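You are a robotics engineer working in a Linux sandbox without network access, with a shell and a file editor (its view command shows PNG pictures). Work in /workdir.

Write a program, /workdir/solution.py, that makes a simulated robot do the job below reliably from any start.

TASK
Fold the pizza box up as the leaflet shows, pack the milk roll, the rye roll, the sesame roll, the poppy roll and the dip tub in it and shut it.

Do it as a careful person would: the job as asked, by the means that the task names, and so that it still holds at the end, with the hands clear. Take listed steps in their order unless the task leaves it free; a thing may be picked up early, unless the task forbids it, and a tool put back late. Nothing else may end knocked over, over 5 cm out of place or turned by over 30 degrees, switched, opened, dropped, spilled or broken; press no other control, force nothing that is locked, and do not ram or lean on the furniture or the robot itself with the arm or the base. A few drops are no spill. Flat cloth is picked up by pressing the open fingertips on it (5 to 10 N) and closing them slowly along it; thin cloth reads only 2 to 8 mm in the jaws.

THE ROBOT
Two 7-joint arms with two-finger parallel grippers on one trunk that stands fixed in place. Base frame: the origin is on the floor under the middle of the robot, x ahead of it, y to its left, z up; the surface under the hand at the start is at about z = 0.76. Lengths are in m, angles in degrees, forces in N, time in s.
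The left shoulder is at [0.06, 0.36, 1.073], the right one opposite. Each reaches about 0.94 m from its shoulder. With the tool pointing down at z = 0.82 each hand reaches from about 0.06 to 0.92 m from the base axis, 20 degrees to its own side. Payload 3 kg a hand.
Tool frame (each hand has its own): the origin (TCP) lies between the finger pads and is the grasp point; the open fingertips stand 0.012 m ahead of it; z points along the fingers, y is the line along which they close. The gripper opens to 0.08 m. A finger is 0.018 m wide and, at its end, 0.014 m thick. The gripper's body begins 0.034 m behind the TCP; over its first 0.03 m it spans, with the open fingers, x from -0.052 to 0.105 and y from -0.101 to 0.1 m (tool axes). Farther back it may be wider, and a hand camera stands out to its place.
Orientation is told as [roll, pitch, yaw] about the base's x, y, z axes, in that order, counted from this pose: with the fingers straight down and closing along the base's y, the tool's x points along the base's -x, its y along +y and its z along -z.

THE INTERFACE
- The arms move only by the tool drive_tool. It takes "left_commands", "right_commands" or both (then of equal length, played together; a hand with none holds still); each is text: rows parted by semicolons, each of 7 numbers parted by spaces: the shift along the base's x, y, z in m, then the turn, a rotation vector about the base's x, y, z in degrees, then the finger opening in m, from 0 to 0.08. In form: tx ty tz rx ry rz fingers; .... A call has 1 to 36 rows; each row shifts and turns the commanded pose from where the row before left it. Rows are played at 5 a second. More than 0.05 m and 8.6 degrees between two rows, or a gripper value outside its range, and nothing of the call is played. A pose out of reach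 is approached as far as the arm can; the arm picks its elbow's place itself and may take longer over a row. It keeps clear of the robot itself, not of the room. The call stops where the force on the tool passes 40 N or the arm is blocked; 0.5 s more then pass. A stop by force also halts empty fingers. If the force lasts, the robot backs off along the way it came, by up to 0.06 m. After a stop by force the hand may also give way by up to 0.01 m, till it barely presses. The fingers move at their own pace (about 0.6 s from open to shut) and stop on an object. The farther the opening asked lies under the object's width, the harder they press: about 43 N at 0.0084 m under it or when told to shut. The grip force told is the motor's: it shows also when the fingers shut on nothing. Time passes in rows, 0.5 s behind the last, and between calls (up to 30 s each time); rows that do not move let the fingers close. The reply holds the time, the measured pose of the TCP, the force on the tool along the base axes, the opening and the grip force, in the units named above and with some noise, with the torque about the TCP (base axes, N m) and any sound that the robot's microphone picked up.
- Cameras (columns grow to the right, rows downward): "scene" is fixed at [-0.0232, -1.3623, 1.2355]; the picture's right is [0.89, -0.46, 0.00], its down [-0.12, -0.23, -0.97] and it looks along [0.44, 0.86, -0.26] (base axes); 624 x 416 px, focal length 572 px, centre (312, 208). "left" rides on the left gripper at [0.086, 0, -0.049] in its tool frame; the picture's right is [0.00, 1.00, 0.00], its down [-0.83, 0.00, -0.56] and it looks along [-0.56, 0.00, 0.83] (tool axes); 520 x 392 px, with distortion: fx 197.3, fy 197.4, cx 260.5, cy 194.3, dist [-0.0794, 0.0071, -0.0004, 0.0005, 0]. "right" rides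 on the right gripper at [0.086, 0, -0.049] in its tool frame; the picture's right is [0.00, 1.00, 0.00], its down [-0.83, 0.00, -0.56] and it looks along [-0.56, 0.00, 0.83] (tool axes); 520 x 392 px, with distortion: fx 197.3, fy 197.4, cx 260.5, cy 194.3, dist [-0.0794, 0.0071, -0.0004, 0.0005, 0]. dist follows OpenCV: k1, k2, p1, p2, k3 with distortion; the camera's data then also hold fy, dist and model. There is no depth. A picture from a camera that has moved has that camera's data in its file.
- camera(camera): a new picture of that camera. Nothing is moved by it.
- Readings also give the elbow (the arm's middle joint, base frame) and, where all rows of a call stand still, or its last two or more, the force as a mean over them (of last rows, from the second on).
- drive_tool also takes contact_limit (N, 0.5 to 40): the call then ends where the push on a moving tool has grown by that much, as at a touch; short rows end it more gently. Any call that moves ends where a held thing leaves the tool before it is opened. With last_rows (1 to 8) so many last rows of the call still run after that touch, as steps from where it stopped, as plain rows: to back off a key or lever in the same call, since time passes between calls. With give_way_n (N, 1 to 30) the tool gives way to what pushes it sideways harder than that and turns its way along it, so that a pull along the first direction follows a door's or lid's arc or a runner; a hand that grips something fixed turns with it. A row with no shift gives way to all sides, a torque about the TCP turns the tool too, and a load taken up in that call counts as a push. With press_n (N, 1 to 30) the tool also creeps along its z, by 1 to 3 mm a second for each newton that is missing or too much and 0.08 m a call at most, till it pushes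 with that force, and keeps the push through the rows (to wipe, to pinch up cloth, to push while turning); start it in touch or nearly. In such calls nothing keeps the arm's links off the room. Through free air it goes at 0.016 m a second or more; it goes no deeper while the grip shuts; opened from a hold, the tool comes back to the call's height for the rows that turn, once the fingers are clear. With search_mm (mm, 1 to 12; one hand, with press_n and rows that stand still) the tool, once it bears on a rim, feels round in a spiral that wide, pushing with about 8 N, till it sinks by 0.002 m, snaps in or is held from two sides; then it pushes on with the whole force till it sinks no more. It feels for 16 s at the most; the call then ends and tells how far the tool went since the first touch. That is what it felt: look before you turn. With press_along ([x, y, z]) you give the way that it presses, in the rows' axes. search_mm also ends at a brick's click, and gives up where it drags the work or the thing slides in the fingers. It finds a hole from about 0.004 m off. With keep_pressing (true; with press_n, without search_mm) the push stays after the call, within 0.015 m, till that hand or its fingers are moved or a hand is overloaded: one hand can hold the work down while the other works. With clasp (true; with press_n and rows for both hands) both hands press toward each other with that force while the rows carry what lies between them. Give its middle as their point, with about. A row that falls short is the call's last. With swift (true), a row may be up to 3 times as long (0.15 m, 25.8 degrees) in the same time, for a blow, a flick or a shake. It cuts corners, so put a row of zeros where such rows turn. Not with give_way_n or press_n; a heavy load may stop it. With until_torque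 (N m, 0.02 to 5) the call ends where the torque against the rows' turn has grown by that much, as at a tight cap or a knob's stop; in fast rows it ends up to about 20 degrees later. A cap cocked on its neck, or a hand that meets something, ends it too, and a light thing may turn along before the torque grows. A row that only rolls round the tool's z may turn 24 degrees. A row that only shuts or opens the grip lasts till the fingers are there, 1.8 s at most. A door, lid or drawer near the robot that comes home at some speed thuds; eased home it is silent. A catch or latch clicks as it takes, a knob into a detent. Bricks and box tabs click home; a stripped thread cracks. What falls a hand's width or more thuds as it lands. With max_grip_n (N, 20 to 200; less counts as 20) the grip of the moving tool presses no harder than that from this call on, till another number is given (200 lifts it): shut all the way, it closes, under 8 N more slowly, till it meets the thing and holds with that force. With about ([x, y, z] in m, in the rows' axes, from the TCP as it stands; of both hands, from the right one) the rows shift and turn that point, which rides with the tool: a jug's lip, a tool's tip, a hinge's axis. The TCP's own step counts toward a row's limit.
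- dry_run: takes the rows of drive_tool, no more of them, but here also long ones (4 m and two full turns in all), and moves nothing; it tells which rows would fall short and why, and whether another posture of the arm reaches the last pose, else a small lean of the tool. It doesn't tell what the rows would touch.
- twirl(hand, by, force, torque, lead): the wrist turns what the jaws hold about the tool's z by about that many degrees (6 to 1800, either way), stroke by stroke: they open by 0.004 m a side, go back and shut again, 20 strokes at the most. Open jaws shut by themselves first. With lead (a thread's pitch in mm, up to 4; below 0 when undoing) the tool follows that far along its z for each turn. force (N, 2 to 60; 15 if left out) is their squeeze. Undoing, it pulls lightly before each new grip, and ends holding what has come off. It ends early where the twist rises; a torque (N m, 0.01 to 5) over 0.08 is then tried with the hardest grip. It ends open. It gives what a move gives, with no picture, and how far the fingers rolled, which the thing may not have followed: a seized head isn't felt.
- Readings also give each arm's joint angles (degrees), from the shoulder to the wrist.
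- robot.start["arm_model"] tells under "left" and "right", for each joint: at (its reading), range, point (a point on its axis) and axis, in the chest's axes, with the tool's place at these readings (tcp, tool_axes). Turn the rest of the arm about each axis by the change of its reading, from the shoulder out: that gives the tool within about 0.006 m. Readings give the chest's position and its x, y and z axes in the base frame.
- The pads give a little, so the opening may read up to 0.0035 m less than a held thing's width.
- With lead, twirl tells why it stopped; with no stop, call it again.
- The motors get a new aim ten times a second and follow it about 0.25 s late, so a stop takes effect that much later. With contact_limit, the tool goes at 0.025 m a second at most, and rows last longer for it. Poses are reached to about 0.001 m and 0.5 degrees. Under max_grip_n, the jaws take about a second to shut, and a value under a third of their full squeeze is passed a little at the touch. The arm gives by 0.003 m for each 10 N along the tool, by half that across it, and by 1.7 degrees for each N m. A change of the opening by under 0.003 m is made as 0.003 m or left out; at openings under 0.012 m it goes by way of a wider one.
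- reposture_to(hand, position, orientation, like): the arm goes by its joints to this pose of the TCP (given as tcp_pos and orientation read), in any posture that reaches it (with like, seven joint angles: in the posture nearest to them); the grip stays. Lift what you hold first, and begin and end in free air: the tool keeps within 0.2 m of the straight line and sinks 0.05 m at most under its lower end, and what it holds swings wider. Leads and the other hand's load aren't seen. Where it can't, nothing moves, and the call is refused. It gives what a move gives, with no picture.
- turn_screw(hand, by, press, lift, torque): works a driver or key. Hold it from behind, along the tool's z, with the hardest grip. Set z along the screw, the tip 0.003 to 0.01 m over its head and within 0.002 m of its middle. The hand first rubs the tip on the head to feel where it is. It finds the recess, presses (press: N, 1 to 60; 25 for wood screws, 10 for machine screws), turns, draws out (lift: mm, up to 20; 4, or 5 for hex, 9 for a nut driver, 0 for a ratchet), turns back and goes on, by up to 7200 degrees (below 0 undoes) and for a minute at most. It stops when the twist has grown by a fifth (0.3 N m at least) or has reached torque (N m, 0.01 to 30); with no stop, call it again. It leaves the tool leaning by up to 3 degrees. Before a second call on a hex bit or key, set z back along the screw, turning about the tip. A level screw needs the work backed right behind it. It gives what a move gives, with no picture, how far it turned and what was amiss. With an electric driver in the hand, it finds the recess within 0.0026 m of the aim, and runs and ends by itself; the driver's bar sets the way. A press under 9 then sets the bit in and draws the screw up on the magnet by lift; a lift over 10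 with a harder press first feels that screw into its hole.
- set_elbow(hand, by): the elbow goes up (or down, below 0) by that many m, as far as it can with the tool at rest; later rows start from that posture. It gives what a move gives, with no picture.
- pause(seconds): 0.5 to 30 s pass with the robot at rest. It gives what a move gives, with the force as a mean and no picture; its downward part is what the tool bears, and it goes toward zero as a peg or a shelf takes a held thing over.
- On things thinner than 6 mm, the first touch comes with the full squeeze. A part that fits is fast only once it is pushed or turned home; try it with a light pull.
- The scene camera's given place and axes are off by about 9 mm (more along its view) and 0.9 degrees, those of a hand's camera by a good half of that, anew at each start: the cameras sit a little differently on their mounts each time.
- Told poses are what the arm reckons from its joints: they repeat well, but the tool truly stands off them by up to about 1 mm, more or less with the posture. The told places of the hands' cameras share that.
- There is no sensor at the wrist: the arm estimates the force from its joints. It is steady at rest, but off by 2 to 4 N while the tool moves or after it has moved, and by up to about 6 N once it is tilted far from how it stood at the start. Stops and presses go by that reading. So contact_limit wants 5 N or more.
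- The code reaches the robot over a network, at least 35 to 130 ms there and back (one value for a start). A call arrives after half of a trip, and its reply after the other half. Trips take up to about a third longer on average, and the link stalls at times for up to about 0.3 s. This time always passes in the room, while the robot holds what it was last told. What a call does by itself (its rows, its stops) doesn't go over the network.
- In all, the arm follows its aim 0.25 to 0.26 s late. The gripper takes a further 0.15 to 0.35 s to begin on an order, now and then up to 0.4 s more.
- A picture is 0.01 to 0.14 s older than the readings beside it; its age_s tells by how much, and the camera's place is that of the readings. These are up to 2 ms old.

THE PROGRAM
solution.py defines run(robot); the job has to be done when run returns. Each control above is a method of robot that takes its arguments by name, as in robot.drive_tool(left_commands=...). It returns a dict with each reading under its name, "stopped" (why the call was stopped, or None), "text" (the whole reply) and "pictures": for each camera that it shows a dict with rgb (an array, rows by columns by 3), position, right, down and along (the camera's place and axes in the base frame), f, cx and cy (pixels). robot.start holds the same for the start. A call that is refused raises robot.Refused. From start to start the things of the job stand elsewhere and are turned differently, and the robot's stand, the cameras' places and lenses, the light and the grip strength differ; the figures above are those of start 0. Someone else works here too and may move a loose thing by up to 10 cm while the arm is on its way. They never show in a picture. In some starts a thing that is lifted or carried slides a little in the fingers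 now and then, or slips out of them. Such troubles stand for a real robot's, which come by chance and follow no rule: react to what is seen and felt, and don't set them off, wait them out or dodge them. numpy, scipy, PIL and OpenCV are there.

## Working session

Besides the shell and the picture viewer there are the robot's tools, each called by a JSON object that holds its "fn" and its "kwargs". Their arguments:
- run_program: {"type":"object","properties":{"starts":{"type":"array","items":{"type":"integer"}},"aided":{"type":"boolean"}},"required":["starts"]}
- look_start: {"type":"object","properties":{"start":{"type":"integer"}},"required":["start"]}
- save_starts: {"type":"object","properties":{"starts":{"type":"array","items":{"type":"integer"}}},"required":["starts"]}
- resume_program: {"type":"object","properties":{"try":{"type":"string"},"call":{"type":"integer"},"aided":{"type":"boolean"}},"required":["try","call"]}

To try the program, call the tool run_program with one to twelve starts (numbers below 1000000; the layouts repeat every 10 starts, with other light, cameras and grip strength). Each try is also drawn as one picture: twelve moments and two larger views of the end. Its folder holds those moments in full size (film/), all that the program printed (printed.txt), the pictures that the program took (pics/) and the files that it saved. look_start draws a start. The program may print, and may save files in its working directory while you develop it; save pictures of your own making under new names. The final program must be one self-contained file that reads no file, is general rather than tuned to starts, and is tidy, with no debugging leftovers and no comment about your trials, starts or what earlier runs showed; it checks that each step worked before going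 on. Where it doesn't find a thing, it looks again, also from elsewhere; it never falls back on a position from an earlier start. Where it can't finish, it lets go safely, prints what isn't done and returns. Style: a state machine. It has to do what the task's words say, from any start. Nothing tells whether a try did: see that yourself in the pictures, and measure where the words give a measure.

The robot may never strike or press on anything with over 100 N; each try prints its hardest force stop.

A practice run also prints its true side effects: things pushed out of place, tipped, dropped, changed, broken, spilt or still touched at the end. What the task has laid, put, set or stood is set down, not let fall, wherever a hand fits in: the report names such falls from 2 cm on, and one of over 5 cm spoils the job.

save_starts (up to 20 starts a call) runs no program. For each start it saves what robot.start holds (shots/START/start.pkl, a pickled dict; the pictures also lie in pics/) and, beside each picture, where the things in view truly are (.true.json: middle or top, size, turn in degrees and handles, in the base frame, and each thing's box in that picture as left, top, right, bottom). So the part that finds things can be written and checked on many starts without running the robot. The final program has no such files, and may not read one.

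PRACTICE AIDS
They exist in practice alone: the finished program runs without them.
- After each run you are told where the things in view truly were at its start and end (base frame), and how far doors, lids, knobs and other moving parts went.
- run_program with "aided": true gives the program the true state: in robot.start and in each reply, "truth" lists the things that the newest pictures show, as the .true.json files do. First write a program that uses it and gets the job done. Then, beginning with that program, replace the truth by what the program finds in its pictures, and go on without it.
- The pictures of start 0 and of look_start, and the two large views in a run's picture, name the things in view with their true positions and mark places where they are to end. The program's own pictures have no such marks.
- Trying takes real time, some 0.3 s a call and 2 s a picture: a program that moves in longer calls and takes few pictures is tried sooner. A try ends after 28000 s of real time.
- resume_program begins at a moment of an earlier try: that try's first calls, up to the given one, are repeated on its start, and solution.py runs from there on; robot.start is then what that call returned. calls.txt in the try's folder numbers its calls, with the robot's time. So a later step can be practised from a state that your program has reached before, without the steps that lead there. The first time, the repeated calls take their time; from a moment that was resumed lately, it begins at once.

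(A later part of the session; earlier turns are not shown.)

```bash
cd /workdir && cat fin/c_see.py fin/d_arms.py
```

```text
# ---------------------------------------------------------------- seeing

def robot_spheres(readings):
    """Spheres (x, y, z, radius) that cover both hands and forearms."""
    spheres = []
    for hand in HANDS:
        tcp, half = vec(*readings[hand + '_tcp_pos']), readings[hand + '_gripper_width'] / 2
        axes = Rotation.from_euler('xyz', readings[hand + '_orientation'], degrees=True).as_matrix() @ TOOL_DOWN
        parts = [((0, y, -0.062), 0.036) for y in np.linspace(-0.085, 0.085, 9)]
        parts += [((0, side * (half + y), z), r) for side in (-1, 1)
                  for y, z, r in ((0.006, 0.004, 0.017), (0.009, -0.01, 0.018), (0.013, -0.026, 0.021))]
        parts += [((0, 0, z), 0.055) for z in (-0.11, -0.15, -0.2)] + [((0.088, 0, -0.062), 0.03)]
        spheres += [(*(tcp + axes @ at), radius) for at, radius in parts]
        wrist, elbow = tcp - 0.21 * axes[:, 2], vec(*readings[hand + '_elbow'])
        spheres += [(*(wrist + share * (elbow - wrist)), 0.085) for share in np.linspace(0.15, 1, 7)]
    return np.array(spheres)


def tints(rgb):
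    """Warmth (red over blue), redness (red over green) and lightness, as logarithms."""
    red, green, blue = np.moveaxis(np.log(rgb), -1, 0)
    return np.stack([red - blue, red - green, red], -1)


class View:
    """A hand camera's picture, with the table's colour as white. `mount` corrects the camera's told place."""

    def __init__(self, hand, picture, spheres, mount):
        self.hand, self.picture, self.mount = hand, picture, mount
        self.told = np.array([picture['right'], picture['down'], picture['along']], float)
        self.rgb = picture['rgb'].astype(np.float32) + 4
        self.spheres = spheres[np.linalg.norm(spheres[:, :3] - picture['position'], axis=1) > spheres[:, 3] + 0.01]
        top = self.rgb[:len(self.rgb) * 2 // 3].reshape(-1, 3)
        self.rgb /= np.median(top[top[:, 2] >= np.percentile(top[:, 2], 88)], 0)

    def eye(self, mount=None):
        mount = self.mount if mount is None else mount
        return self.picture['position'] + mount[:3] @ self.told, Rotation.from_rotvec(mount[3:]).as_matrix().T @ self.told

    def project(self, points, mount=None):
        place, axes = self.eye(mount)
        seen, lens = (points - place) @ axes.T, self.picture
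        x, y = (seen[..., i] / np.maximum(seen[..., 2], 1e-3) for i in (0, 1))
        k1, k2, p1, p2, k3 = lens.get('dist', (0, 0, 0, 0, 0))
        r2 = np.minimum(x * x + y * y, 4.0)
        gain = 1 + r2 * (k1 + r2 * (k2 + r2 * k3))
        x, y = (x * gain + 2 * p1 * x * y + p2 * (r2 + 2 * x * x) * (r2 < 4),
                y * gain + 2 * p2 * x * y + p1 * (r2 + 2 * y * y) * (r2 < 4))
        return np.stack([lens['f'] * x + lens['cx'], lens.get('fy', lens['f']) * y + lens['cy']], -1)

    def shows(self, points, margin=6):
        """Whether the points lie in the picture and are not hidden by the robot."""
        place, axes = self.eye()
        pixels, (rows, columns) = self.project(points), self.rgb.shape[:2]
        inside = (pixels > margin).all(-1) & (pixels < vec(columns, rows) - margin).all(-1)
        rays, centres = unit(points - place), self.spheres[:, :3] - place
        along = rays @ centres.T
        hidden = (along > 0) & ((centres ** 2).sum(1) - along ** 2 < self.spheres[:, 3] ** 2)
        return inside & (rays @ axes[2] > 0.4) & ~hidden.any(-1)

    @staticmethod
    def sample(image, pixels):
        flat = pixels.reshape(-1, pixels.shape[-2], 2).astype(np.float32)
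        values = cv2.remap(image, flat[..., 0], flat[..., 1], cv2.INTER_LINEAR, borderMode=cv2.BORDER_REPLICATE)
        return values.reshape(pixels.shape[:-1] + image.shape[2:])


def silhouette(view, frame, angles):
    """The edge samples that outline the box in a view: their numbers, places and outward directions (box frame)."""
    panels, eye = fold(angles), frame.local(view.eye()[0])
    points = edge_points(panels)
    flat = np.vstack([np.outer(rows[:, 2], panels[name].u) + np.outer(rows[:, 3], panels[name].v)
                      for name, rows in EDGES.items()])
    normals = np.array([panels[name].n for name in EDGES])[EDGE_OWNERS]
    out = unit(np.cross(points - eye, np.cross(flat, normals)))
    out *= np.where((out * flat).sum(1) < 0, -1, 1)[:, None]
    lips = out * (CARD / 2 * np.abs((out * normals).sum(1)))[:, None]
    free = view.shows(frame.world(points))
    for step in (0.0008, 0.005):
        for panel in panels.values():
            free &= ~panel.crosses(eye, points + lips + step * out)
    return np.flatnonzero(free), lips[free], out[free], points[free]


def find_edges(view, frame, angles, reach):
    """Where card meets table near the box's outline: sample numbers, lips, pixels, normals, and which were found."""
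    numbers, lips, out, points = silhouette(view, frame, angles)
    if not len(numbers):
        return numbers, lips, np.zeros((0, 2)), np.zeros((0, 2)), np.zeros(0, bool)
    along = np.cross(out, unit(points - frame.local(view.eye()[0])))
    pixels = view.project(frame.world(points + lips))
    tangents = unit(view.project(frame.world(points + lips + 0.001 * along)) - pixels)
    normals = tangents[:, ::-1] * (1, -1)
    normals *= np.sign(((view.project(frame.world(points + lips + 0.001 * out)) - pixels) * normals).sum(1))[:, None]
    steps = np.arange(-reach - 3, reach + 3.1, 0.5)
    line = pixels[:, None] + steps[:, None] * normals[:, None]
    rgb = np.mean([view.sample(view.rgb, line + side * tangents[:, None]) for side in (-1.2, 0, 1.2)], 0)
    card = rgb[..., 0] - rgb[..., 2]
    inner = sum(card[:, i:i - 12] for i in range(4)) / 4
    outer = sum(card[:, i:len(steps) - 12 + i] for i in range(9, 13)) / 4
    drop = np.where((outer < 0.55 * inner) & (tints(rgb)[:, 2:-10, 0] > 0.3), inner - outer, 0)
    best, each = np.argmax(drop * (1 - 0.3 * np.abs(steps[6:-6]) / reach), 1), np.arange(len(numbers))
    high, low = inner[each, best], outer[each, best]
    window = card[each[:, None], best[:, None] + np.arange(13)]
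    share = np.clip((window - low[:, None]) / np.maximum(high - low, 0.01)[:, None], 0, 1)
    offset = steps[best] + 0.5 * (share.sum(1) - 0.5)
    return numbers, lips, pixels + offset[:, None] * normals, normals, drop[each, best] > 0.08


def fit_box(views, frame, angles, creases=(), calibrate=(), reaches=(9, 5, 3)):
    """Fits the box's place and these creases (and the cameras' mounts) to the outline in the views."""
    mounts = {view.hand: view.mount for view in views if view.hand in calibrate}
    prior = np.concatenate([[frame.x, frame.y, frame.angle], [angles.get(name, 0.0) for name in creases], *mounts.values()])
    spread = np.concatenate([[0.02, 0.02, 8], [15] * len(creases), *[[0.005] * 3 + [0.01] * 3] * len(mounts)])

    def unpack(z):
        values = prior + spread * z
        return (Frame(*values[:3]), {**angles, **dict(zip(creases, values[3:]))},
                dict(zip(mounts, values[3 + len(creases):].reshape(-1, 6))))

    def misfit(z):
        place, bends, trial = unpack(z)
        points = edge_points(fold(bends))
        errors = [((view.project(place.world(points[numbers] + lips), trial.get(view.hand)) - pixels) * normals).sum(1)[found]
                  for view, (numbers, lips, pixels, normals, found) in zip(views, edges)]
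        return np.concatenate([*errors, z])

    z = np.zeros(len(prior))
    for reach in reaches:
        edges = [find_edges(view, *unpack(z)[:2], reach) for view in views]
        z = least_squares(misfit, z, loss='cauchy', f_scale=reach / 5, max_nfev=20).x
        for hand, mount in unpack(z)[2].items():
            mounts[hand][:] = mount
    return unpack(z)[:2]


def agreement(views, frame, angles, names=None):
    """How many outline samples (of these panels) the views confirm, and how many they could."""
    wanted = [i for i, name in enumerate(EDGES) if names is None or name in names]
    confirmed = total = 0
    for view in views:
        numbers, lips, pixels, normals, found = find_edges(view, frame, angles, 3)
        expected = view.project(frame.world(edge_points(fold(angles))[numbers] + lips))
        mine = np.isin(EDGE_OWNERS[numbers], wanted)
        confirmed += int((found & mine & (np.linalg.norm(pixels - expected, axis=1) < 1.6)).sum())
        total += int(mine.sum())
    return confirmed, total


def search_box(views, frame, angles, shift, swing):
    """The place within `shift` and `swing` of a frame where the box's outline parts card from table best."""
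    grid = np.arange(-shift, shift + 1e-6, 0.012)
    places = np.stack(np.meshgrid(frame.x + grid, frame.y + grid, [TABLE_Z]), -1).reshape(-1, 1, 3).astype(np.float32)
    turns = frame.angle + np.arange(-swing, swing + 1e-6, 4.0)
    scores = np.zeros((len(turns), len(places)))
    for view in views:
        bright = view.rgb[..., 0] > 0.45 * np.percentile(view.rgb[..., 0], 80)
        warm = tints(view.rgb)[..., 0] > 0.3
        colour = cv2.GaussianBlur(bright * np.where(warm, 1, -1).astype(np.float32), (0, 0), 2)
        colour[[0, -1]], colour[:, [0, -1]] = 0, 0
        if any(angles.values()):
            _, _, out, points = silhouette(view, frame, angles)
        else:
            points, out = flat_outline()
        keep = slice(0, None, max(1, len(points) // 60))
        for i, angle in enumerate(turns if len(points) else ()):
            inner, outer = (view.sample(colour, view.project(places + (points + step * out)[keep] @ turn((0, 0, 1), angle).T))
                            for step in (-0.012, 0.012))
            scores[i] += np.minimum(inner, -outer).sum(1)
    i, k = np.unravel_index(scores.argmax(), scores.shape)
    return Frame(float(places[k, 0, 0]), float(places[k, 0, 1]), wrap(turns[i]))


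def flat_outline():
    panels = fold({})
    points = edge_points(panels)
    out = np.vstack([np.outer(rows[:, 2], panels[name].u) + np.outer(rows[:, 3], panels[name].v) for name, rows in EDGES.items()])
    free = ~np.any([panel.covers(points + 0.012 * out) for panel in panels.values()], 0)
    return points[free], out[free]


def find_table_edge(views, box):
    """The x of the table's near edge: the step from dark floor to bright top."""
    xs, found = np.arange(0.2, box.x, 0.001), []
    for view in views:
        for y in box.y + np.arange(-0.35, 0.2, 0.02):
            points = np.column_stack([xs, np.full((len(xs), 2), (y, TABLE_Z))])
            blue, shown = view.sample(view.rgb, view.project(points))[:, 2], view.shows(points)
            rise = (blue[12:] - blue[:-12]) * (blue[12:] > 2.2 * blue[:-12]) * shown[12:] * shown[:-12]
            i = rise.argmax()
            if rise[i] > 0.35:
                found.append(xs[i + np.argmax(blue[i:] > blue[i] + rise[i] / 2)])
    if len(found) < 10 or np.median(np.abs(found - np.median(found))) > 0.005:
        raise Failed("the table's edge is not seen")
    return float(np.median(found))


TUB = 'dip tub'
ROLLS = {'milk roll': (0.65, 0.18, -0.18), 'rye roll': (0.96, 0.41, -0.78),
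         'sesame roll': (1.03, 0.36, -0.31), 'poppy roll': (0.93, 0.26, -0.24)}
GOODS = (*ROLLS, TUB)
PIXEL = 0.002


class Good(Frame):
    """Where a roll or the tub lies, and the height of what it lies on."""

    def __init__(self, x, y, angle, floor):
        super().__init__(x, y, angle)
        self.floor = floor


def plan_of(view, low, high, height):
    """The view as a plan of the level at a height: its points, their tints, and which of them are shown."""
    points = np.stack(np.meshgrid(*(np.arange(a, b, PIXEL) for a, b in zip(low, high)), TABLE_Z + height), -1)[:, :, 0]
    return points, tints(view.sample(view.rgb, view.project(points))).astype(np.float32), view.shows(points, 2)


def around(image, radius, count=16):
    """For each pixel, the image's values on a circle round it."""
    shifts = [np.float32([[1, 0, radius / PIXEL * cos(a)], [0, 1, radius / PIXEL * sin(a)]]) for a in np.arange(count) * 360 / count]
    return np.array([cv2.warpAffine(image, shift, image.shape[1::-1], borderMode=cv2.BORDER_REPLICATE) for shift in shifts])


def find_goods(view, low, high):
    """The goods that a view shows between two corners: their places by name."""
    found = {}
    points, tint, shown = plan_of(view, low, high, 0.026)
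    whole = around(shown.astype(np.float32), 0.028).min(0) > 0.9
    red = cv2.GaussianBlur(tint[..., 1], (0, 0), 0.7)
    ring = np.percentile(around(red, 0.024) - around(red, 0.016), 25, 0) * whole * (cv2.blur(tint[..., 0], (13, 13)) < 0.35)
    if ring.max() > 0.08:
        found[TUB] = points.reshape(-1, 3)[ring.argmax(), :2]
    points, tint, shown = plan_of(view, low, high, 0.022)
    warm = cv2.GaussianBlur(tint[..., 0], (0, 0), 1.5)
    body = np.mean([around(cv2.blur(tint, (3, 3)), radius).mean(0) for radius in (0.008, 0.014, 0.019)], 0)
    rise = np.percentile(np.percentile(around(warm, 0.018), 25, 0) - around(warm, 0.036), 25, 0) * whole
    scale = card_warmth(tint[..., 0][shown]) / 0.5
    misfits = np.array([np.linalg.norm((body - vec(*colour) * (scale, scale, 1)) / (0.1, 0.04, 0.2), axis=-1) for colour in ROLLS.values()])
    peaks = (rise >= cv2.dilate(rise, np.ones((15, 15)))) & (rise > 0.04 * scale)
    for i, name in enumerate(ROLLS):
        merit = peaks * (misfits.argmin(0) == i) * (misfits[i] < 3) * rise
        if merit.any():
            found[name] = points.reshape(-1, 3)[merit.argmax(), :2]
            DEBUG.append((name, merit.max(), misfits[i].ravel()[merit.argmax()], np.sort(merit.ravel())[-2]))
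    DEBUG.append((TUB, ring.max(), 0, 0))
    return found


def card_warmth(warmth):
    card = warmth[(warmth > 0.33) & (warmth < 0.65)]
    return float(np.median(card)) if len(card) > 500 else 0.5

DEBUG = []


# ---------------------------------------------------------------- moving

class Stopped(Failed):
    """A move was cut short."""


class Arms:
    """Both arms, driven through absolute poses. `aim` follows the robot's commanded poses."""

    def __init__(self, robot):
        self.robot, self.reply, self.clicks = robot, robot.start, 0
        self.aim = {hand: BASE.pose((0, 0, 0), 0, width=0.08) for hand in HANDS}
        self.holds, self.grips = set(), set()
        self.sync(*HANDS)

    def read(self, hand, name):
        return np.array(self.reply[f'{hand}_{name}'])

    def measured(self, hand):
        axes = Rotation.from_euler('xyz', self.read(hand, 'orientation'), degrees=True).as_matrix() @ TOOL_DOWN
        return Pose.from_axes(self.read(hand, 'tcp_pos'), axes, self.aim[hand].yaw, self.aim[hand].width)

    def sync(self, *hands):
        self.aim.update({hand: self.measured(hand) for hand in hands})

    def move(self, waypoints, step=0.04, swing=8.0):
        """Plays straight legs through the waypoints, each a dict of poses by hand."""
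        hands = [hand for hand in HANDS if any(hand in waypoint for waypoint in waypoints)]
        path, here = [], self.aim
        for waypoint in waypoints:
            there = {**here, **waypoint}
            rows = max(here[hand].rows_to(there[hand], step, swing) for hand in hands)
            path += [{hand: here[hand].toward(there[hand], (i + 1) / rows) for hand in hands} for i in range(rows)]
            here = there
        for first in range(0, len(path), 36):
            played = self.play(hands, path[first:first + 36])
            if self.reply['stopped']:
                return self.move(path[min(first + played, len(path) - 1):], step, swing)

    def play(self, hands, path):
        """One call. It may end early where a pinched thing leaves the fingers; any other stop raises."""
        commands = {}
        for hand in hands:
            poses = [self.aim[hand]] + [row[hand] for row in path]
            rows = [(*(b.p - a.p), *Rotation.from_matrix(b.axes @ a.axes.T).as_rotvec(degrees=True), b.width)
                    for a, b in zip(poses, poses[1:])]
            commands[hand + '_commands'] = '; '.join(' '.join(f'{value:.5f}' for value in row) for row in rows)
        self.reply = self.robot.drive_tool(**commands)
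        self.clicks += 'click' in self.reply['text']
        stop = self.reply['stopped'] or ('out of reach' if 'out of reach' in self.reply['text'] else '')
        row = re.search(r'row (\d+)', stop)
        played = min(int(row[1]), len(path)) if row else len(path)
        self.aim.update(path[played - 1])
        if 'left the tool' in stop:
            self.sync(*hands)
        elif stop:
            self.sync(*(HANDS if 'passed its limit' in stop else hands))
            raise Stopped(stop.split(';')[0])
        return played

    def go(self, hand, *poses, **pace):
        self.move([{hand: pose} for pose in poses], **pace)

    def wait(self, hand, width):
        """Stands still while the fingers go to this opening."""
        self.go(hand, *[self.aim[hand].opened(width)] * 4)

    def above(self, hand, height):
        return self.aim[hand].raised(max(0.0, TABLE_Z + height - self.aim[hand].p[2]))

    def over(self, hand, pose, height=0.12):
        """Rises to a height, crosses over and comes straight down to the pose."""
        self.release(hand)
        self.go(hand, self.above(hand, height), pose.raised(max(0.0, TABLE_Z + height - pose.p[2])), pose)

    def repose(self, hand, pose, like=None):
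        """Goes by the joints, to the posture nearest to `like` or else to the plain one with the elbow up."""
        if like is None:
            side = 1 if hand == LEFT else -1
            bearing = -side * np.degrees(np.arctan2(pose.p[1] - side * SHOULDER[1], pose.p[0] - SHOULDER[0]))
            like = (bearing - 15, 20, 15, 130, 0, 40, bearing + side * pose.yaw)
        orientation = Rotation.from_matrix(pose.axes @ TOOL_DOWN).as_euler('xyz', degrees=True)
        self.reply = self.robot.reposture_to(hand=hand, position=pose.p.tolist(), orientation=orientation.tolist(),
                                             like=[float(angle) for angle in like])
        self.aim[hand] = pose.opened(self.aim[hand].width)
        self.sync(hand)
        if self.reply['stopped']:
            raise Stopped(self.reply['stopped'].split(';')[0])

    def press(self, hand, force, way=(0, 0, -1), limit=0.012):
        """Creeps on till the hand pushes with about this force; the push stays."""
        for _ in range(8):
            missing = force + self.read(hand, 'contact_force') @ way
            if missing < 2 or limit <= 0:
                break
            depth = min(missing / 3500, 0.005)
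            self.go(hand, self.aim[hand].moved(depth * np.asarray(way)), step=0.003)
            limit -= depth

    def hold(self, hand, pose):
        """Pins the card to the table with the open fingertips."""
        self.over(hand, pose.opened(0.08).raised(0.012))
        self.holds.add(hand)
        self.go(hand, pose.opened(0.08).raised(-0.003), step=0.004)
        self.press(hand, 24)

    def release(self, hand):
        if hand in self.holds:
            self.holds.remove(hand)
            self.go(hand, self.aim[hand].raised(0.028), step=0.01)

    def pinch(self, hand, pose=None):
        """Shuts the fingers on card, here or on the way to a pose."""
        self.go(hand, *[(pose or self.aim[hand]).opened(0.0)] * 4)
        self.grips.add(hand)
        self.check_grip(hand)

    def check_grip(self, hand):
        if not 0.0015 < self.read(hand, 'gripper_width') < 0.008:
            raise Failed(f'the {hand} hand does not hold the card')

    def let_go(self, hand, width, back):
        """Opens the fingers and draws them back along themselves."""
        self.grips.discard(hand)
        pose = self.aim[hand].opened(width)
        self.go(hand, pose, pose, pose, pose.moved(-back * pose.axes[:, 2]))
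```

```bash
cd /workdir && cat fin/e_job.py
```

```text
# ---------------------------------------------------------------- the job

SIDES = [('side', side) for side in (NEAR, FAR)]
WINGS = [('wing', side) for side in (NEAR, FAR)]
GRAVITY_Y, GYRATION = -0.075, 0.17
ON_TABLE = 0.047
ELBOWS_OUT = {LEFT: (-19, 33, 66, 121, -40, 51, -20), RIGHT: (-107, 45, 98, 149, -57, 56, -55)}
UNDER_RIM = (50, 10, -10, 145, -85, 35, -90)
LEANING_OUT = (-35, 55, 45, 95, -45, 85, 35)
AT_FLAT_WING = (22, 5, 20, 145, 120, 47, -65)
AT_WING = {LEFT: (20, -10, 20, 145, 60, 47, -40), RIGHT: (-20, 15, -20, 148, 60, 98, -32)}
SIDE_OF = {LEFT: NEAR, RIGHT: FAR}
WING_AT, LID_REST, ASTRIDE, JAWS = 0.14, 26, 0.05, 0.068
SPOTS = dict(zip(GOODS, ((-0.054, -0.034, 0), (0.03, -0.06, 90), (0.054, 0.026, 0), (-0.03, 0.05, 90), (0, -0.004, -20))))


class Job:
    """The state machine: each state does one step, checks it and returns the next state."""

    def __init__(self, robot):
        self.robot, self.arms = robot, Arms(robot)
        self.mounts = {hand: np.zeros(6) for hand in HANDS}
        self.box, self.bends, self.edge, self.goods_y = None, {}, None, None
        self.goods, self.good, self.packed = {}, None, []
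        self.tries = Counter()

    # ------------------------------------------------------------ looking

    def view(self, hand):
        picture = self.robot.camera(camera=hand)['pictures'][hand]
        return View(hand, picture, robot_spheres(self.arms.reply), self.mounts[hand])

    def view_from(self, hand, pose):
        self.arms.go(hand, pose, pose)
        return self.view(hand)

    def locate(self, views, creases=(), calibrate=()):
        self.box, self.bends = fit_box(views, self.box, self.bends, creases, calibrate)

    def look(self, *hands, creases=(), focus=-0.01, height=0.15):
        """These hands rise on both sides of a point on the box's middle line and measure its place and these creases."""
        arms, (x, y, _) = self.arms, self.box.world((0, focus, 0))
        posts = {hand: BASE.pose((x, y - 0.15 * side, height), 90 * side, width=0.08) for hand, side in SIDE_OF.items()}
        for hand in hands:
            arms.release(hand)
        arms.move([{hand: arms.above(hand, height - 0.02) for hand in hands}] + [{hand: posts[hand] for hand in hands}])
        for hand in hands:
            arms.repose(hand, posts[hand], ELBOWS_OUT[hand])
        self.locate([self.view(hand) for hand in hands], creases)

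    def expect(self, name, least, most=180):
        if not least <= self.bends.get(name, 0.0) <= most:
            raise Failed(f'{name} stands at {self.bends.get(name, 0.0):.0f} degrees')

    # ------------------------------------------------------------ the flat blank

    def survey(self):
        """Finds the blank and the table's edge, and calibrates the right camera on the blank."""
        arms = self.arms
        overview = self.view_from(LEFT, BASE.pose((0.46, 0.2, 0.34), 0, width=0.08))
        for y in (-0.22, -0.42, 0.0):
            views = [self.view_from(RIGHT, BASE.pose((0.5, y, 0.3), 0, width=0.08))]
            self.box = fit_box(views, search_box(views, Frame(0.6, y, 0), {}, 0.3, 90), {})[0]
            if agreement(views, self.box, {})[0] > 100:
                break
        else:
            raise Failed('the blank is not seen')
        for yaw, x, y in ((0, 0, -0.22), (0, 0, 0.04), (90, -0.03, -0.15), (180, -0.03, -0.22), (180, -0.03, 0.04)):
            views.append(self.view_from(RIGHT, self.box.pose((x, y, 0.18), yaw - self.box.angle, width=0.08)))
            if yaw == 90:
                arms.repose(RIGHT, arms.aim[RIGHT], ELBOWS_OUT[RIGHT])
        self.locate(views, calibrate=[RIGHT])
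        self.edge = find_table_edge(views, self.box)
        goods = find_goods(overview, (self.edge, self.box.y + 0.1), (self.edge + 0.33, self.box.y + 0.55))
        if len(goods) < 4:
            raise Failed('the rolls and the tub are not seen')
        self.goods_y = min(y for _, y in goods.values())
        return self.place_blank

    def place_blank(self):
        """Pushes the blank by its far edge, first square and then part way over the table's edge."""
        arms, box = self.arms, self.box
        way = box.x - self.edge - ON_TABLE
        if way < 0.004 and abs(box.angle) < 2.5:
            return self.start_far_side
        if abs(box.angle) > 2 + 30 * way:
            (x, y), yaw, width = ((0.143, 0.115) if box.angle < 0 else (0.133, -0.265)), 160, 0.0
            pivot = (0, GRAVITY_Y - GYRATION ** 2 / (y - GRAVITY_Y), 0)
            places = [box.turned(angle, pivot) for angle in np.linspace(0, -box.angle, 8)]
        else:
            (x, y), yaw, width = (HALF_X + WALL, GRAVITY_Y), 180, 0.08
            places = [box, Frame(box.x - way, box.y - way * sin(box.angle / 2), 0)]

        def at(place, gap=0.0, height=0.001):
            return place.pose((x + gap, y, height), yaw, lean_x=-22, width=width, on=(-0.009, 0.0 if width else 0.014, 0))

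        arms.over(RIGHT, at(box, 0.012, 0.012))
        arms.go(RIGHT, at(box, 0.012), step=0.003)
        arms.go(RIGHT, *[at(place) for place in places], at(places[-1], 0.008), step=0.006)
        self.box = places[-1]
        arms.go(RIGHT, at(self.box, 0.008, 0.05))
        self.locate([self.view_from(RIGHT, self.box.pose((0.05, GRAVITY_Y, 0.18), 180, width=0.08))])
        return self.place_blank

    def start_far_side(self):
        """Pins the far side and tilts the rest of the blank up, so that the far side stands off the table."""
        arms, name = self.arms, ('side', FAR)
        if not self.mounts[LEFT].any():
            self.look(RIGHT)
            views = [self.view(RIGHT)]
            views += [self.view_from(LEFT, self.box.pose((x, y, 0.18), yaw, width=0.08))
                      for yaw, x, y in ((0, 0.02, 0.1), (-90, 0, 0.1), (-180, 0.03, 0.1))]
            self.locate(views, calibrate=[LEFT])
        box = self.box

        def under(angle, gap=0.0):
            along, down = vec(-cos(angle), 0, sin(angle)), vec(-sin(angle), 0, -cos(angle))
            rim = vec(HALF_X - gap, 0.075, CARD / 2) + (2 * HALF_X + WALL) * along + CARD / 2 * down
            lean = np.interp(angle, (0, 30), (35, 25))
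            return box.pose(rim - 0.016 * vec(-sin(lean), 0, cos(lean)), -180, lean_x=-lean, on=(0.009, 0, 0))

        arms.over(LEFT, box.pose((-0.18, 0.08, 0.04), -180))
        arms.go(LEFT, under(0, 0.025))
        arms.hold(RIGHT, box.pose((HALF_X + 0.028, -0.035, CARD), 180, lean_x=8))
        arms.go(LEFT, under(0, 0.004), step=0.01)
        arms.go(LEFT, *[under(angle) for angle in (*np.linspace(0, 62, 16), *np.linspace(62, 30, 6))])
        arms.release(RIGHT)
        arms.go(RIGHT, arms.aim[RIGHT].moved(box.way(0.02, 0, 0.05)))
        arms.go(LEFT, *[under(angle) for angle in np.linspace(30, 0, 12)], under(0, 0.025),
                box.pose((-0.18, 0.08, 0.04), -180))
        self.box, self.bends[name] = Frame(*box.world((0.018, 0, 0))[:2], box.angle), 24
        self.look(*HANDS, creases=[name])
        self.expect(name, 15)
        return self.near_side

    # ------------------------------------------------------------ sides and ears

    def fold_side(self, side):
        """Pushes a side far over, so that it springs back to upright."""
        arms, box, name = self.arms, self.box, ('side', side)
        hand, start = LEFT if side == NEAR else RIGHT, min(self.bends.get(name, 0.0), 80)

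        def at(angle):
            panel = fold({name: angle})[name]
            lean = np.interp(angle, (90, 140), (-35, -25)) if side == NEAR else 20
            if side == FAR and angle < 90:
                tips = np.maximum(panel.at(WALL, 0.06) - vec(0, 0, 0.013), (-1, -1, 0.005))
                return against(box, panel, tips, 180, lean, way=(1, 0, 0))
            return against(box, panel, panel.at(np.interp(angle, (90, 140), (0.04, 0.047)), 0.06), side * 180, lean)

        arms.over(hand, box.pose((side * 0.18, -side * 0.07, 0.06), side * 180))
        arms.go(hand, at(start).moved(box.way(side * 0.02, 0, 0.005)))
        arms.go(hand, at(start).moved(box.way(side * 0.01, 0, 0)), step=0.01)
        arms.go(hand, *[at(angle) for angle in np.linspace(start, 146, 26)])
        arms.press(hand, 29, box.way(-side * sin(20), 0, -cos(20)), limit=0.03)
        arms.go(hand, *[at(angle) for angle in np.linspace(146, 68, 10)])
        self.bends.update({name: 88, ('ear', side, FRONT): -28, ('ear', side, BACK): -28})

    def near_side(self):
        self.arms.hold(RIGHT, self.box.pose((0.005, -0.1, CARD), 180))
        self.fold_side(NEAR)
        self.arms.over(LEFT, self.box.pose((-0.1, 0.17, 0.13), -180))
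        self.look(*HANDS, creases=SIDES + [('ear', NEAR, FRONT), ('ear', NEAR, BACK)])
        self.expect(('side', NEAR), 80)
        return self.far_side

    def far_side(self):
        self.arms.hold(LEFT, self.box.pose((-0.005, 0.1, CARD), 0))
        self.fold_side(FAR)
        self.look(RIGHT, creases=SIDES + [('ear', FAR, FRONT), ('ear', FAR, BACK)])
        self.expect(('side', FAR), 80)
        return self.back_ears

    def shift_blank(self, x):
        """Slides the blank by its far side to this x, and as near to the left arm as the goods allow."""
        arms, goal = self.arms, Frame(x, min(-0.15, self.goods_y - 0.27), 0)
        if np.linalg.norm(goal.origin - self.box.origin) < 0.005 and abs(self.box.angle) < 1.5:
            return
        self.stand_aside(LEFT)
        grips = [place.pose((HALF_X, -0.03, 0.022), 90) for place in (self.box, goal)]
        arms.over(RIGHT, grips[0].opened(0.03))
        arms.wait(RIGHT, 0.0)
        arms.go(RIGHT, grips[0].raised(0.0005), grips[1].raised(0.0005), grips[1], step=0.015, swing=2)
        arms.wait(RIGHT, 0.03)
        self.box = goal
        self.look(*HANDS, creases=SIDES)

    def fold_ear(self, side, end):
        """Squeezes an ear onto its side like pliers, so that it springs back to square."""
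        arms, box, hand = self.arms, self.box, LEFT if end == FRONT else RIGHT
        corner = vec(side * (HALF_X + 0.035 * cos(self.bends['side', side])), end * 0.093, 0.022)

        def at(angle, gap=0.0, slack=0.0):
            reach, half = np.interp(angle, (0, 120), (0.038, 0.045)), angle / 2
            depth = reach * sin(half) - CARD / 2 * cos(half) - 0.009 - gap
            return box.pose(corner - depth * vec(side * cos(half), end * sin(half), 0), -end * (90 + side * (90 - half)),
                            width=min(0.08, 2 * reach * cos(half) + CARD * sin(half) + slack))

        start = np.clip(self.bends['ear', side, end], -30, 75)
        arms.over(hand, at(start, 0.012, 0.02))
        arms.go(hand, *[at(angle) for angle in np.linspace(start, 160, 26)], at(160), at(160))
        arms.go(hand, *[at(angle, slack=0.008) for angle in np.linspace(160, 80, 8)], *[at(75, 0.005, 0.02)] * 2)
        self.bends['ear', side, end] = 87

    def fold_ears(self, end):
        names = [('ear', side, end) for side in (FAR, NEAR)]
        for name in names:
            if self.bends[name] < 76:
                self.fold_ear(*name[1:])
        self.look(LEFT if end == FRONT else RIGHT, creases=SIDES + names)
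        for name in names:
            self.expect(name, 76)

    def back_ears(self):
        self.shift_blank(max(self.box.x, 0.53))
        self.arms.hold(LEFT, self.box.pose((-0.005, 0.1, CARD), 0))
        self.fold_ears(BACK)
        return self.front_ears

    def front_ears(self):
        self.shift_blank(self.edge + ON_TABLE)
        self.arms.hold(RIGHT, self.box.pose((0, -0.16, CARD), 90))
        self.fold_ears(FRONT)
        return self.square_sides

    def square_sides(self):
        """Nudges both sides upright, so that the ears lie where the inner wall will close over them."""
        arms, box = self.arms, self.box
        if RIGHT not in arms.holds:
            arms.hold(RIGHT, box.pose((0, -0.16, CARD), 90))
        for side in (NEAR, FAR):
            outside, inside, clear = (box.pose((side * (HALF_X + CARD / 2 + 0.009 + gap), 0.06, 0.04), -180)
                                      for gap in (0.016, -0.003, 0.006))
            arms.over(LEFT, outside)
            arms.go(LEFT, inside, clear, step=0.004)
            self.bends['side', side] = 90
        self.look(*HANDS, creases=SIDES)
        for name in SIDES:
            self.expect(name, 84, 96)
        return self.front_wall

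    # ------------------------------------------------------------ the front wall

    def front_wall(self):
        """Lifts the front wall by the overhanging edge of the inner wall."""
        arms, box = self.arms, self.box

        def at(angle, gap=0.0):
            panel = fold({'front wall': angle, 'wall top': 0.06 * angle, 'inner wall': 0.05 * angle})['inner wall']
            return against(box, panel, panel.at(0.02, -0.075), -180, lean_x=-38, gap=gap)

        outside = at(0, 0.005).moved(box.way(-0.025, 0, 0))
        arms.repose(LEFT, outside.raised(0.16), UNDER_RIM)
        arms.go(LEFT, outside)
        arms.hold(RIGHT, box.pose((0, -0.122, CARD), 180))
        arms.go(LEFT, at(0, 0.003), step=0.01)
        arms.go(LEFT, *[at(angle) for angle in (*np.linspace(0, 90, 20), *np.linspace(90, 28, 10))])
        arms.go(LEFT, at(28).moved(box.way(-0.04, 0, 0)))
        arms.go(LEFT, arms.above(LEFT, 0.19))
        self.bends['front wall'] = 36
        arms.repose(LEFT, box.pose((0, 0.2, 0.18), -90), ELBOWS_OUT[LEFT])
        arms.wait(LEFT, 0.08)
        self.locate([self.view(LEFT)], ['front wall'])
        self.expect('front wall', 20)
        return self.inner_wall

    def inner_wall(self):
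        """Raises the front wall, rolls its top over the ears and pinches the inner wall down."""
        arms, box, width, start = self.arms, self.box, 0.04, self.bends['front wall']
        if RIGHT not in arms.holds:
            arms.hold(RIGHT, box.pose((0, -0.122, CARD), 180))

        def inner(wall, curl):
            return fold({'front wall': wall, 'wall top': 0.52 * curl, 'inner wall': 0.48 * curl})['inner wall']

        def behind(wall, curl, gap=0.0):
            panel, lean = inner(wall, curl), np.interp(wall + curl, (60, 120), (22, 0))
            corner = panel.at(0.0525) - vec(0, 0, np.interp(wall, (30, 90), (0.02, 0.009)))
            tips = corner - BASE.pose(corner, -180, lean_y=lean).axes[:, 1] * (width / 2 + 0.014)
            return against(box, panel, tips, -180, lean_y=lean, gap=gap, width=width, fingers=(1,), way=(0, 1, 0))

        def upon(wall, curl, u, back):
            return box.pose(inner(wall, curl).at(u, 0, -CARD / 2), -180, width=width, on=(0, width / 2 + back, 0))

        def jaws(opening, height, y=None):
            return box.pose((0, y or 0.099 - opening / 2, height), -180, width=opening)

        arms.over(LEFT, behind(start, 0, 0.015), 0.16)
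        arms.go(LEFT, *[behind(wall, 0.12 * (wall - start)) for wall in np.linspace(start, 90, 14)])
        arms.go(LEFT, behind(90, 14), behind(90, 22), *[upon(90, curl, 0.044, 0.014) for curl in np.linspace(30, 60, 6)],
                *[upon(wall, curl, 0.044, 0.014) for wall, curl in np.linspace((90, 60), (88, 90), 6)],
                *[upon(88, curl, 0.03, 0) for curl in np.linspace(90, 112, 5)])
        arms.go(LEFT, arms.aim[LEFT].raised(-0.022), *[jaws(0.033, 0.0285)] * 2, jaws(0.033, 0.016), step=0.003)
        arms.go(LEFT, *[jaws(0.026, 0.016)] * 2, *[jaws(0.02, 0.016)] * 2,
                *[jaws(0, 0.016, y) for y in (0.09, 0.092, 0.093, 0.093)])
        return self.lock_tabs

    def lock_tabs(self):
        """Rocks the pinched wall and presses its top with the palm, till the tabs click into their slots."""
        arms, box = self.arms, self.box

        def rocked(lean, width=0.0):
            return box.pose((0, 0.093, 0.036), -180, lean_y=lean, width=width, on=(0, 0, -0.02))

        arms.clicks = 0
        arms.wait(LEFT, 0.0)
        arms.go(LEFT, rocked(10), rocked(10), swing=3)
        for lean in (5, 2, 0, -3, -6):
            if not arms.clicks:
                arms.go(LEFT, rocked(lean), swing=0.7)
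        arms.go(LEFT, *[rocked(0, 0.016)] * 3)
        arms.go(LEFT, rocked(0, 0.016).raised(-0.005), step=0.003)
        arms.press(LEFT, 20, limit=0.01)
        arms.go(LEFT, rocked(0, 0.016))
        if not arms.clicks:
            return self.lock_tabs
        self.bends.update({'front wall': 90, 'wall top': 88, 'inner wall': 92})
        self.look(*HANDS, creases=['front wall'])
        self.expect('front wall', 84, 96)
        return self.back_wall
```

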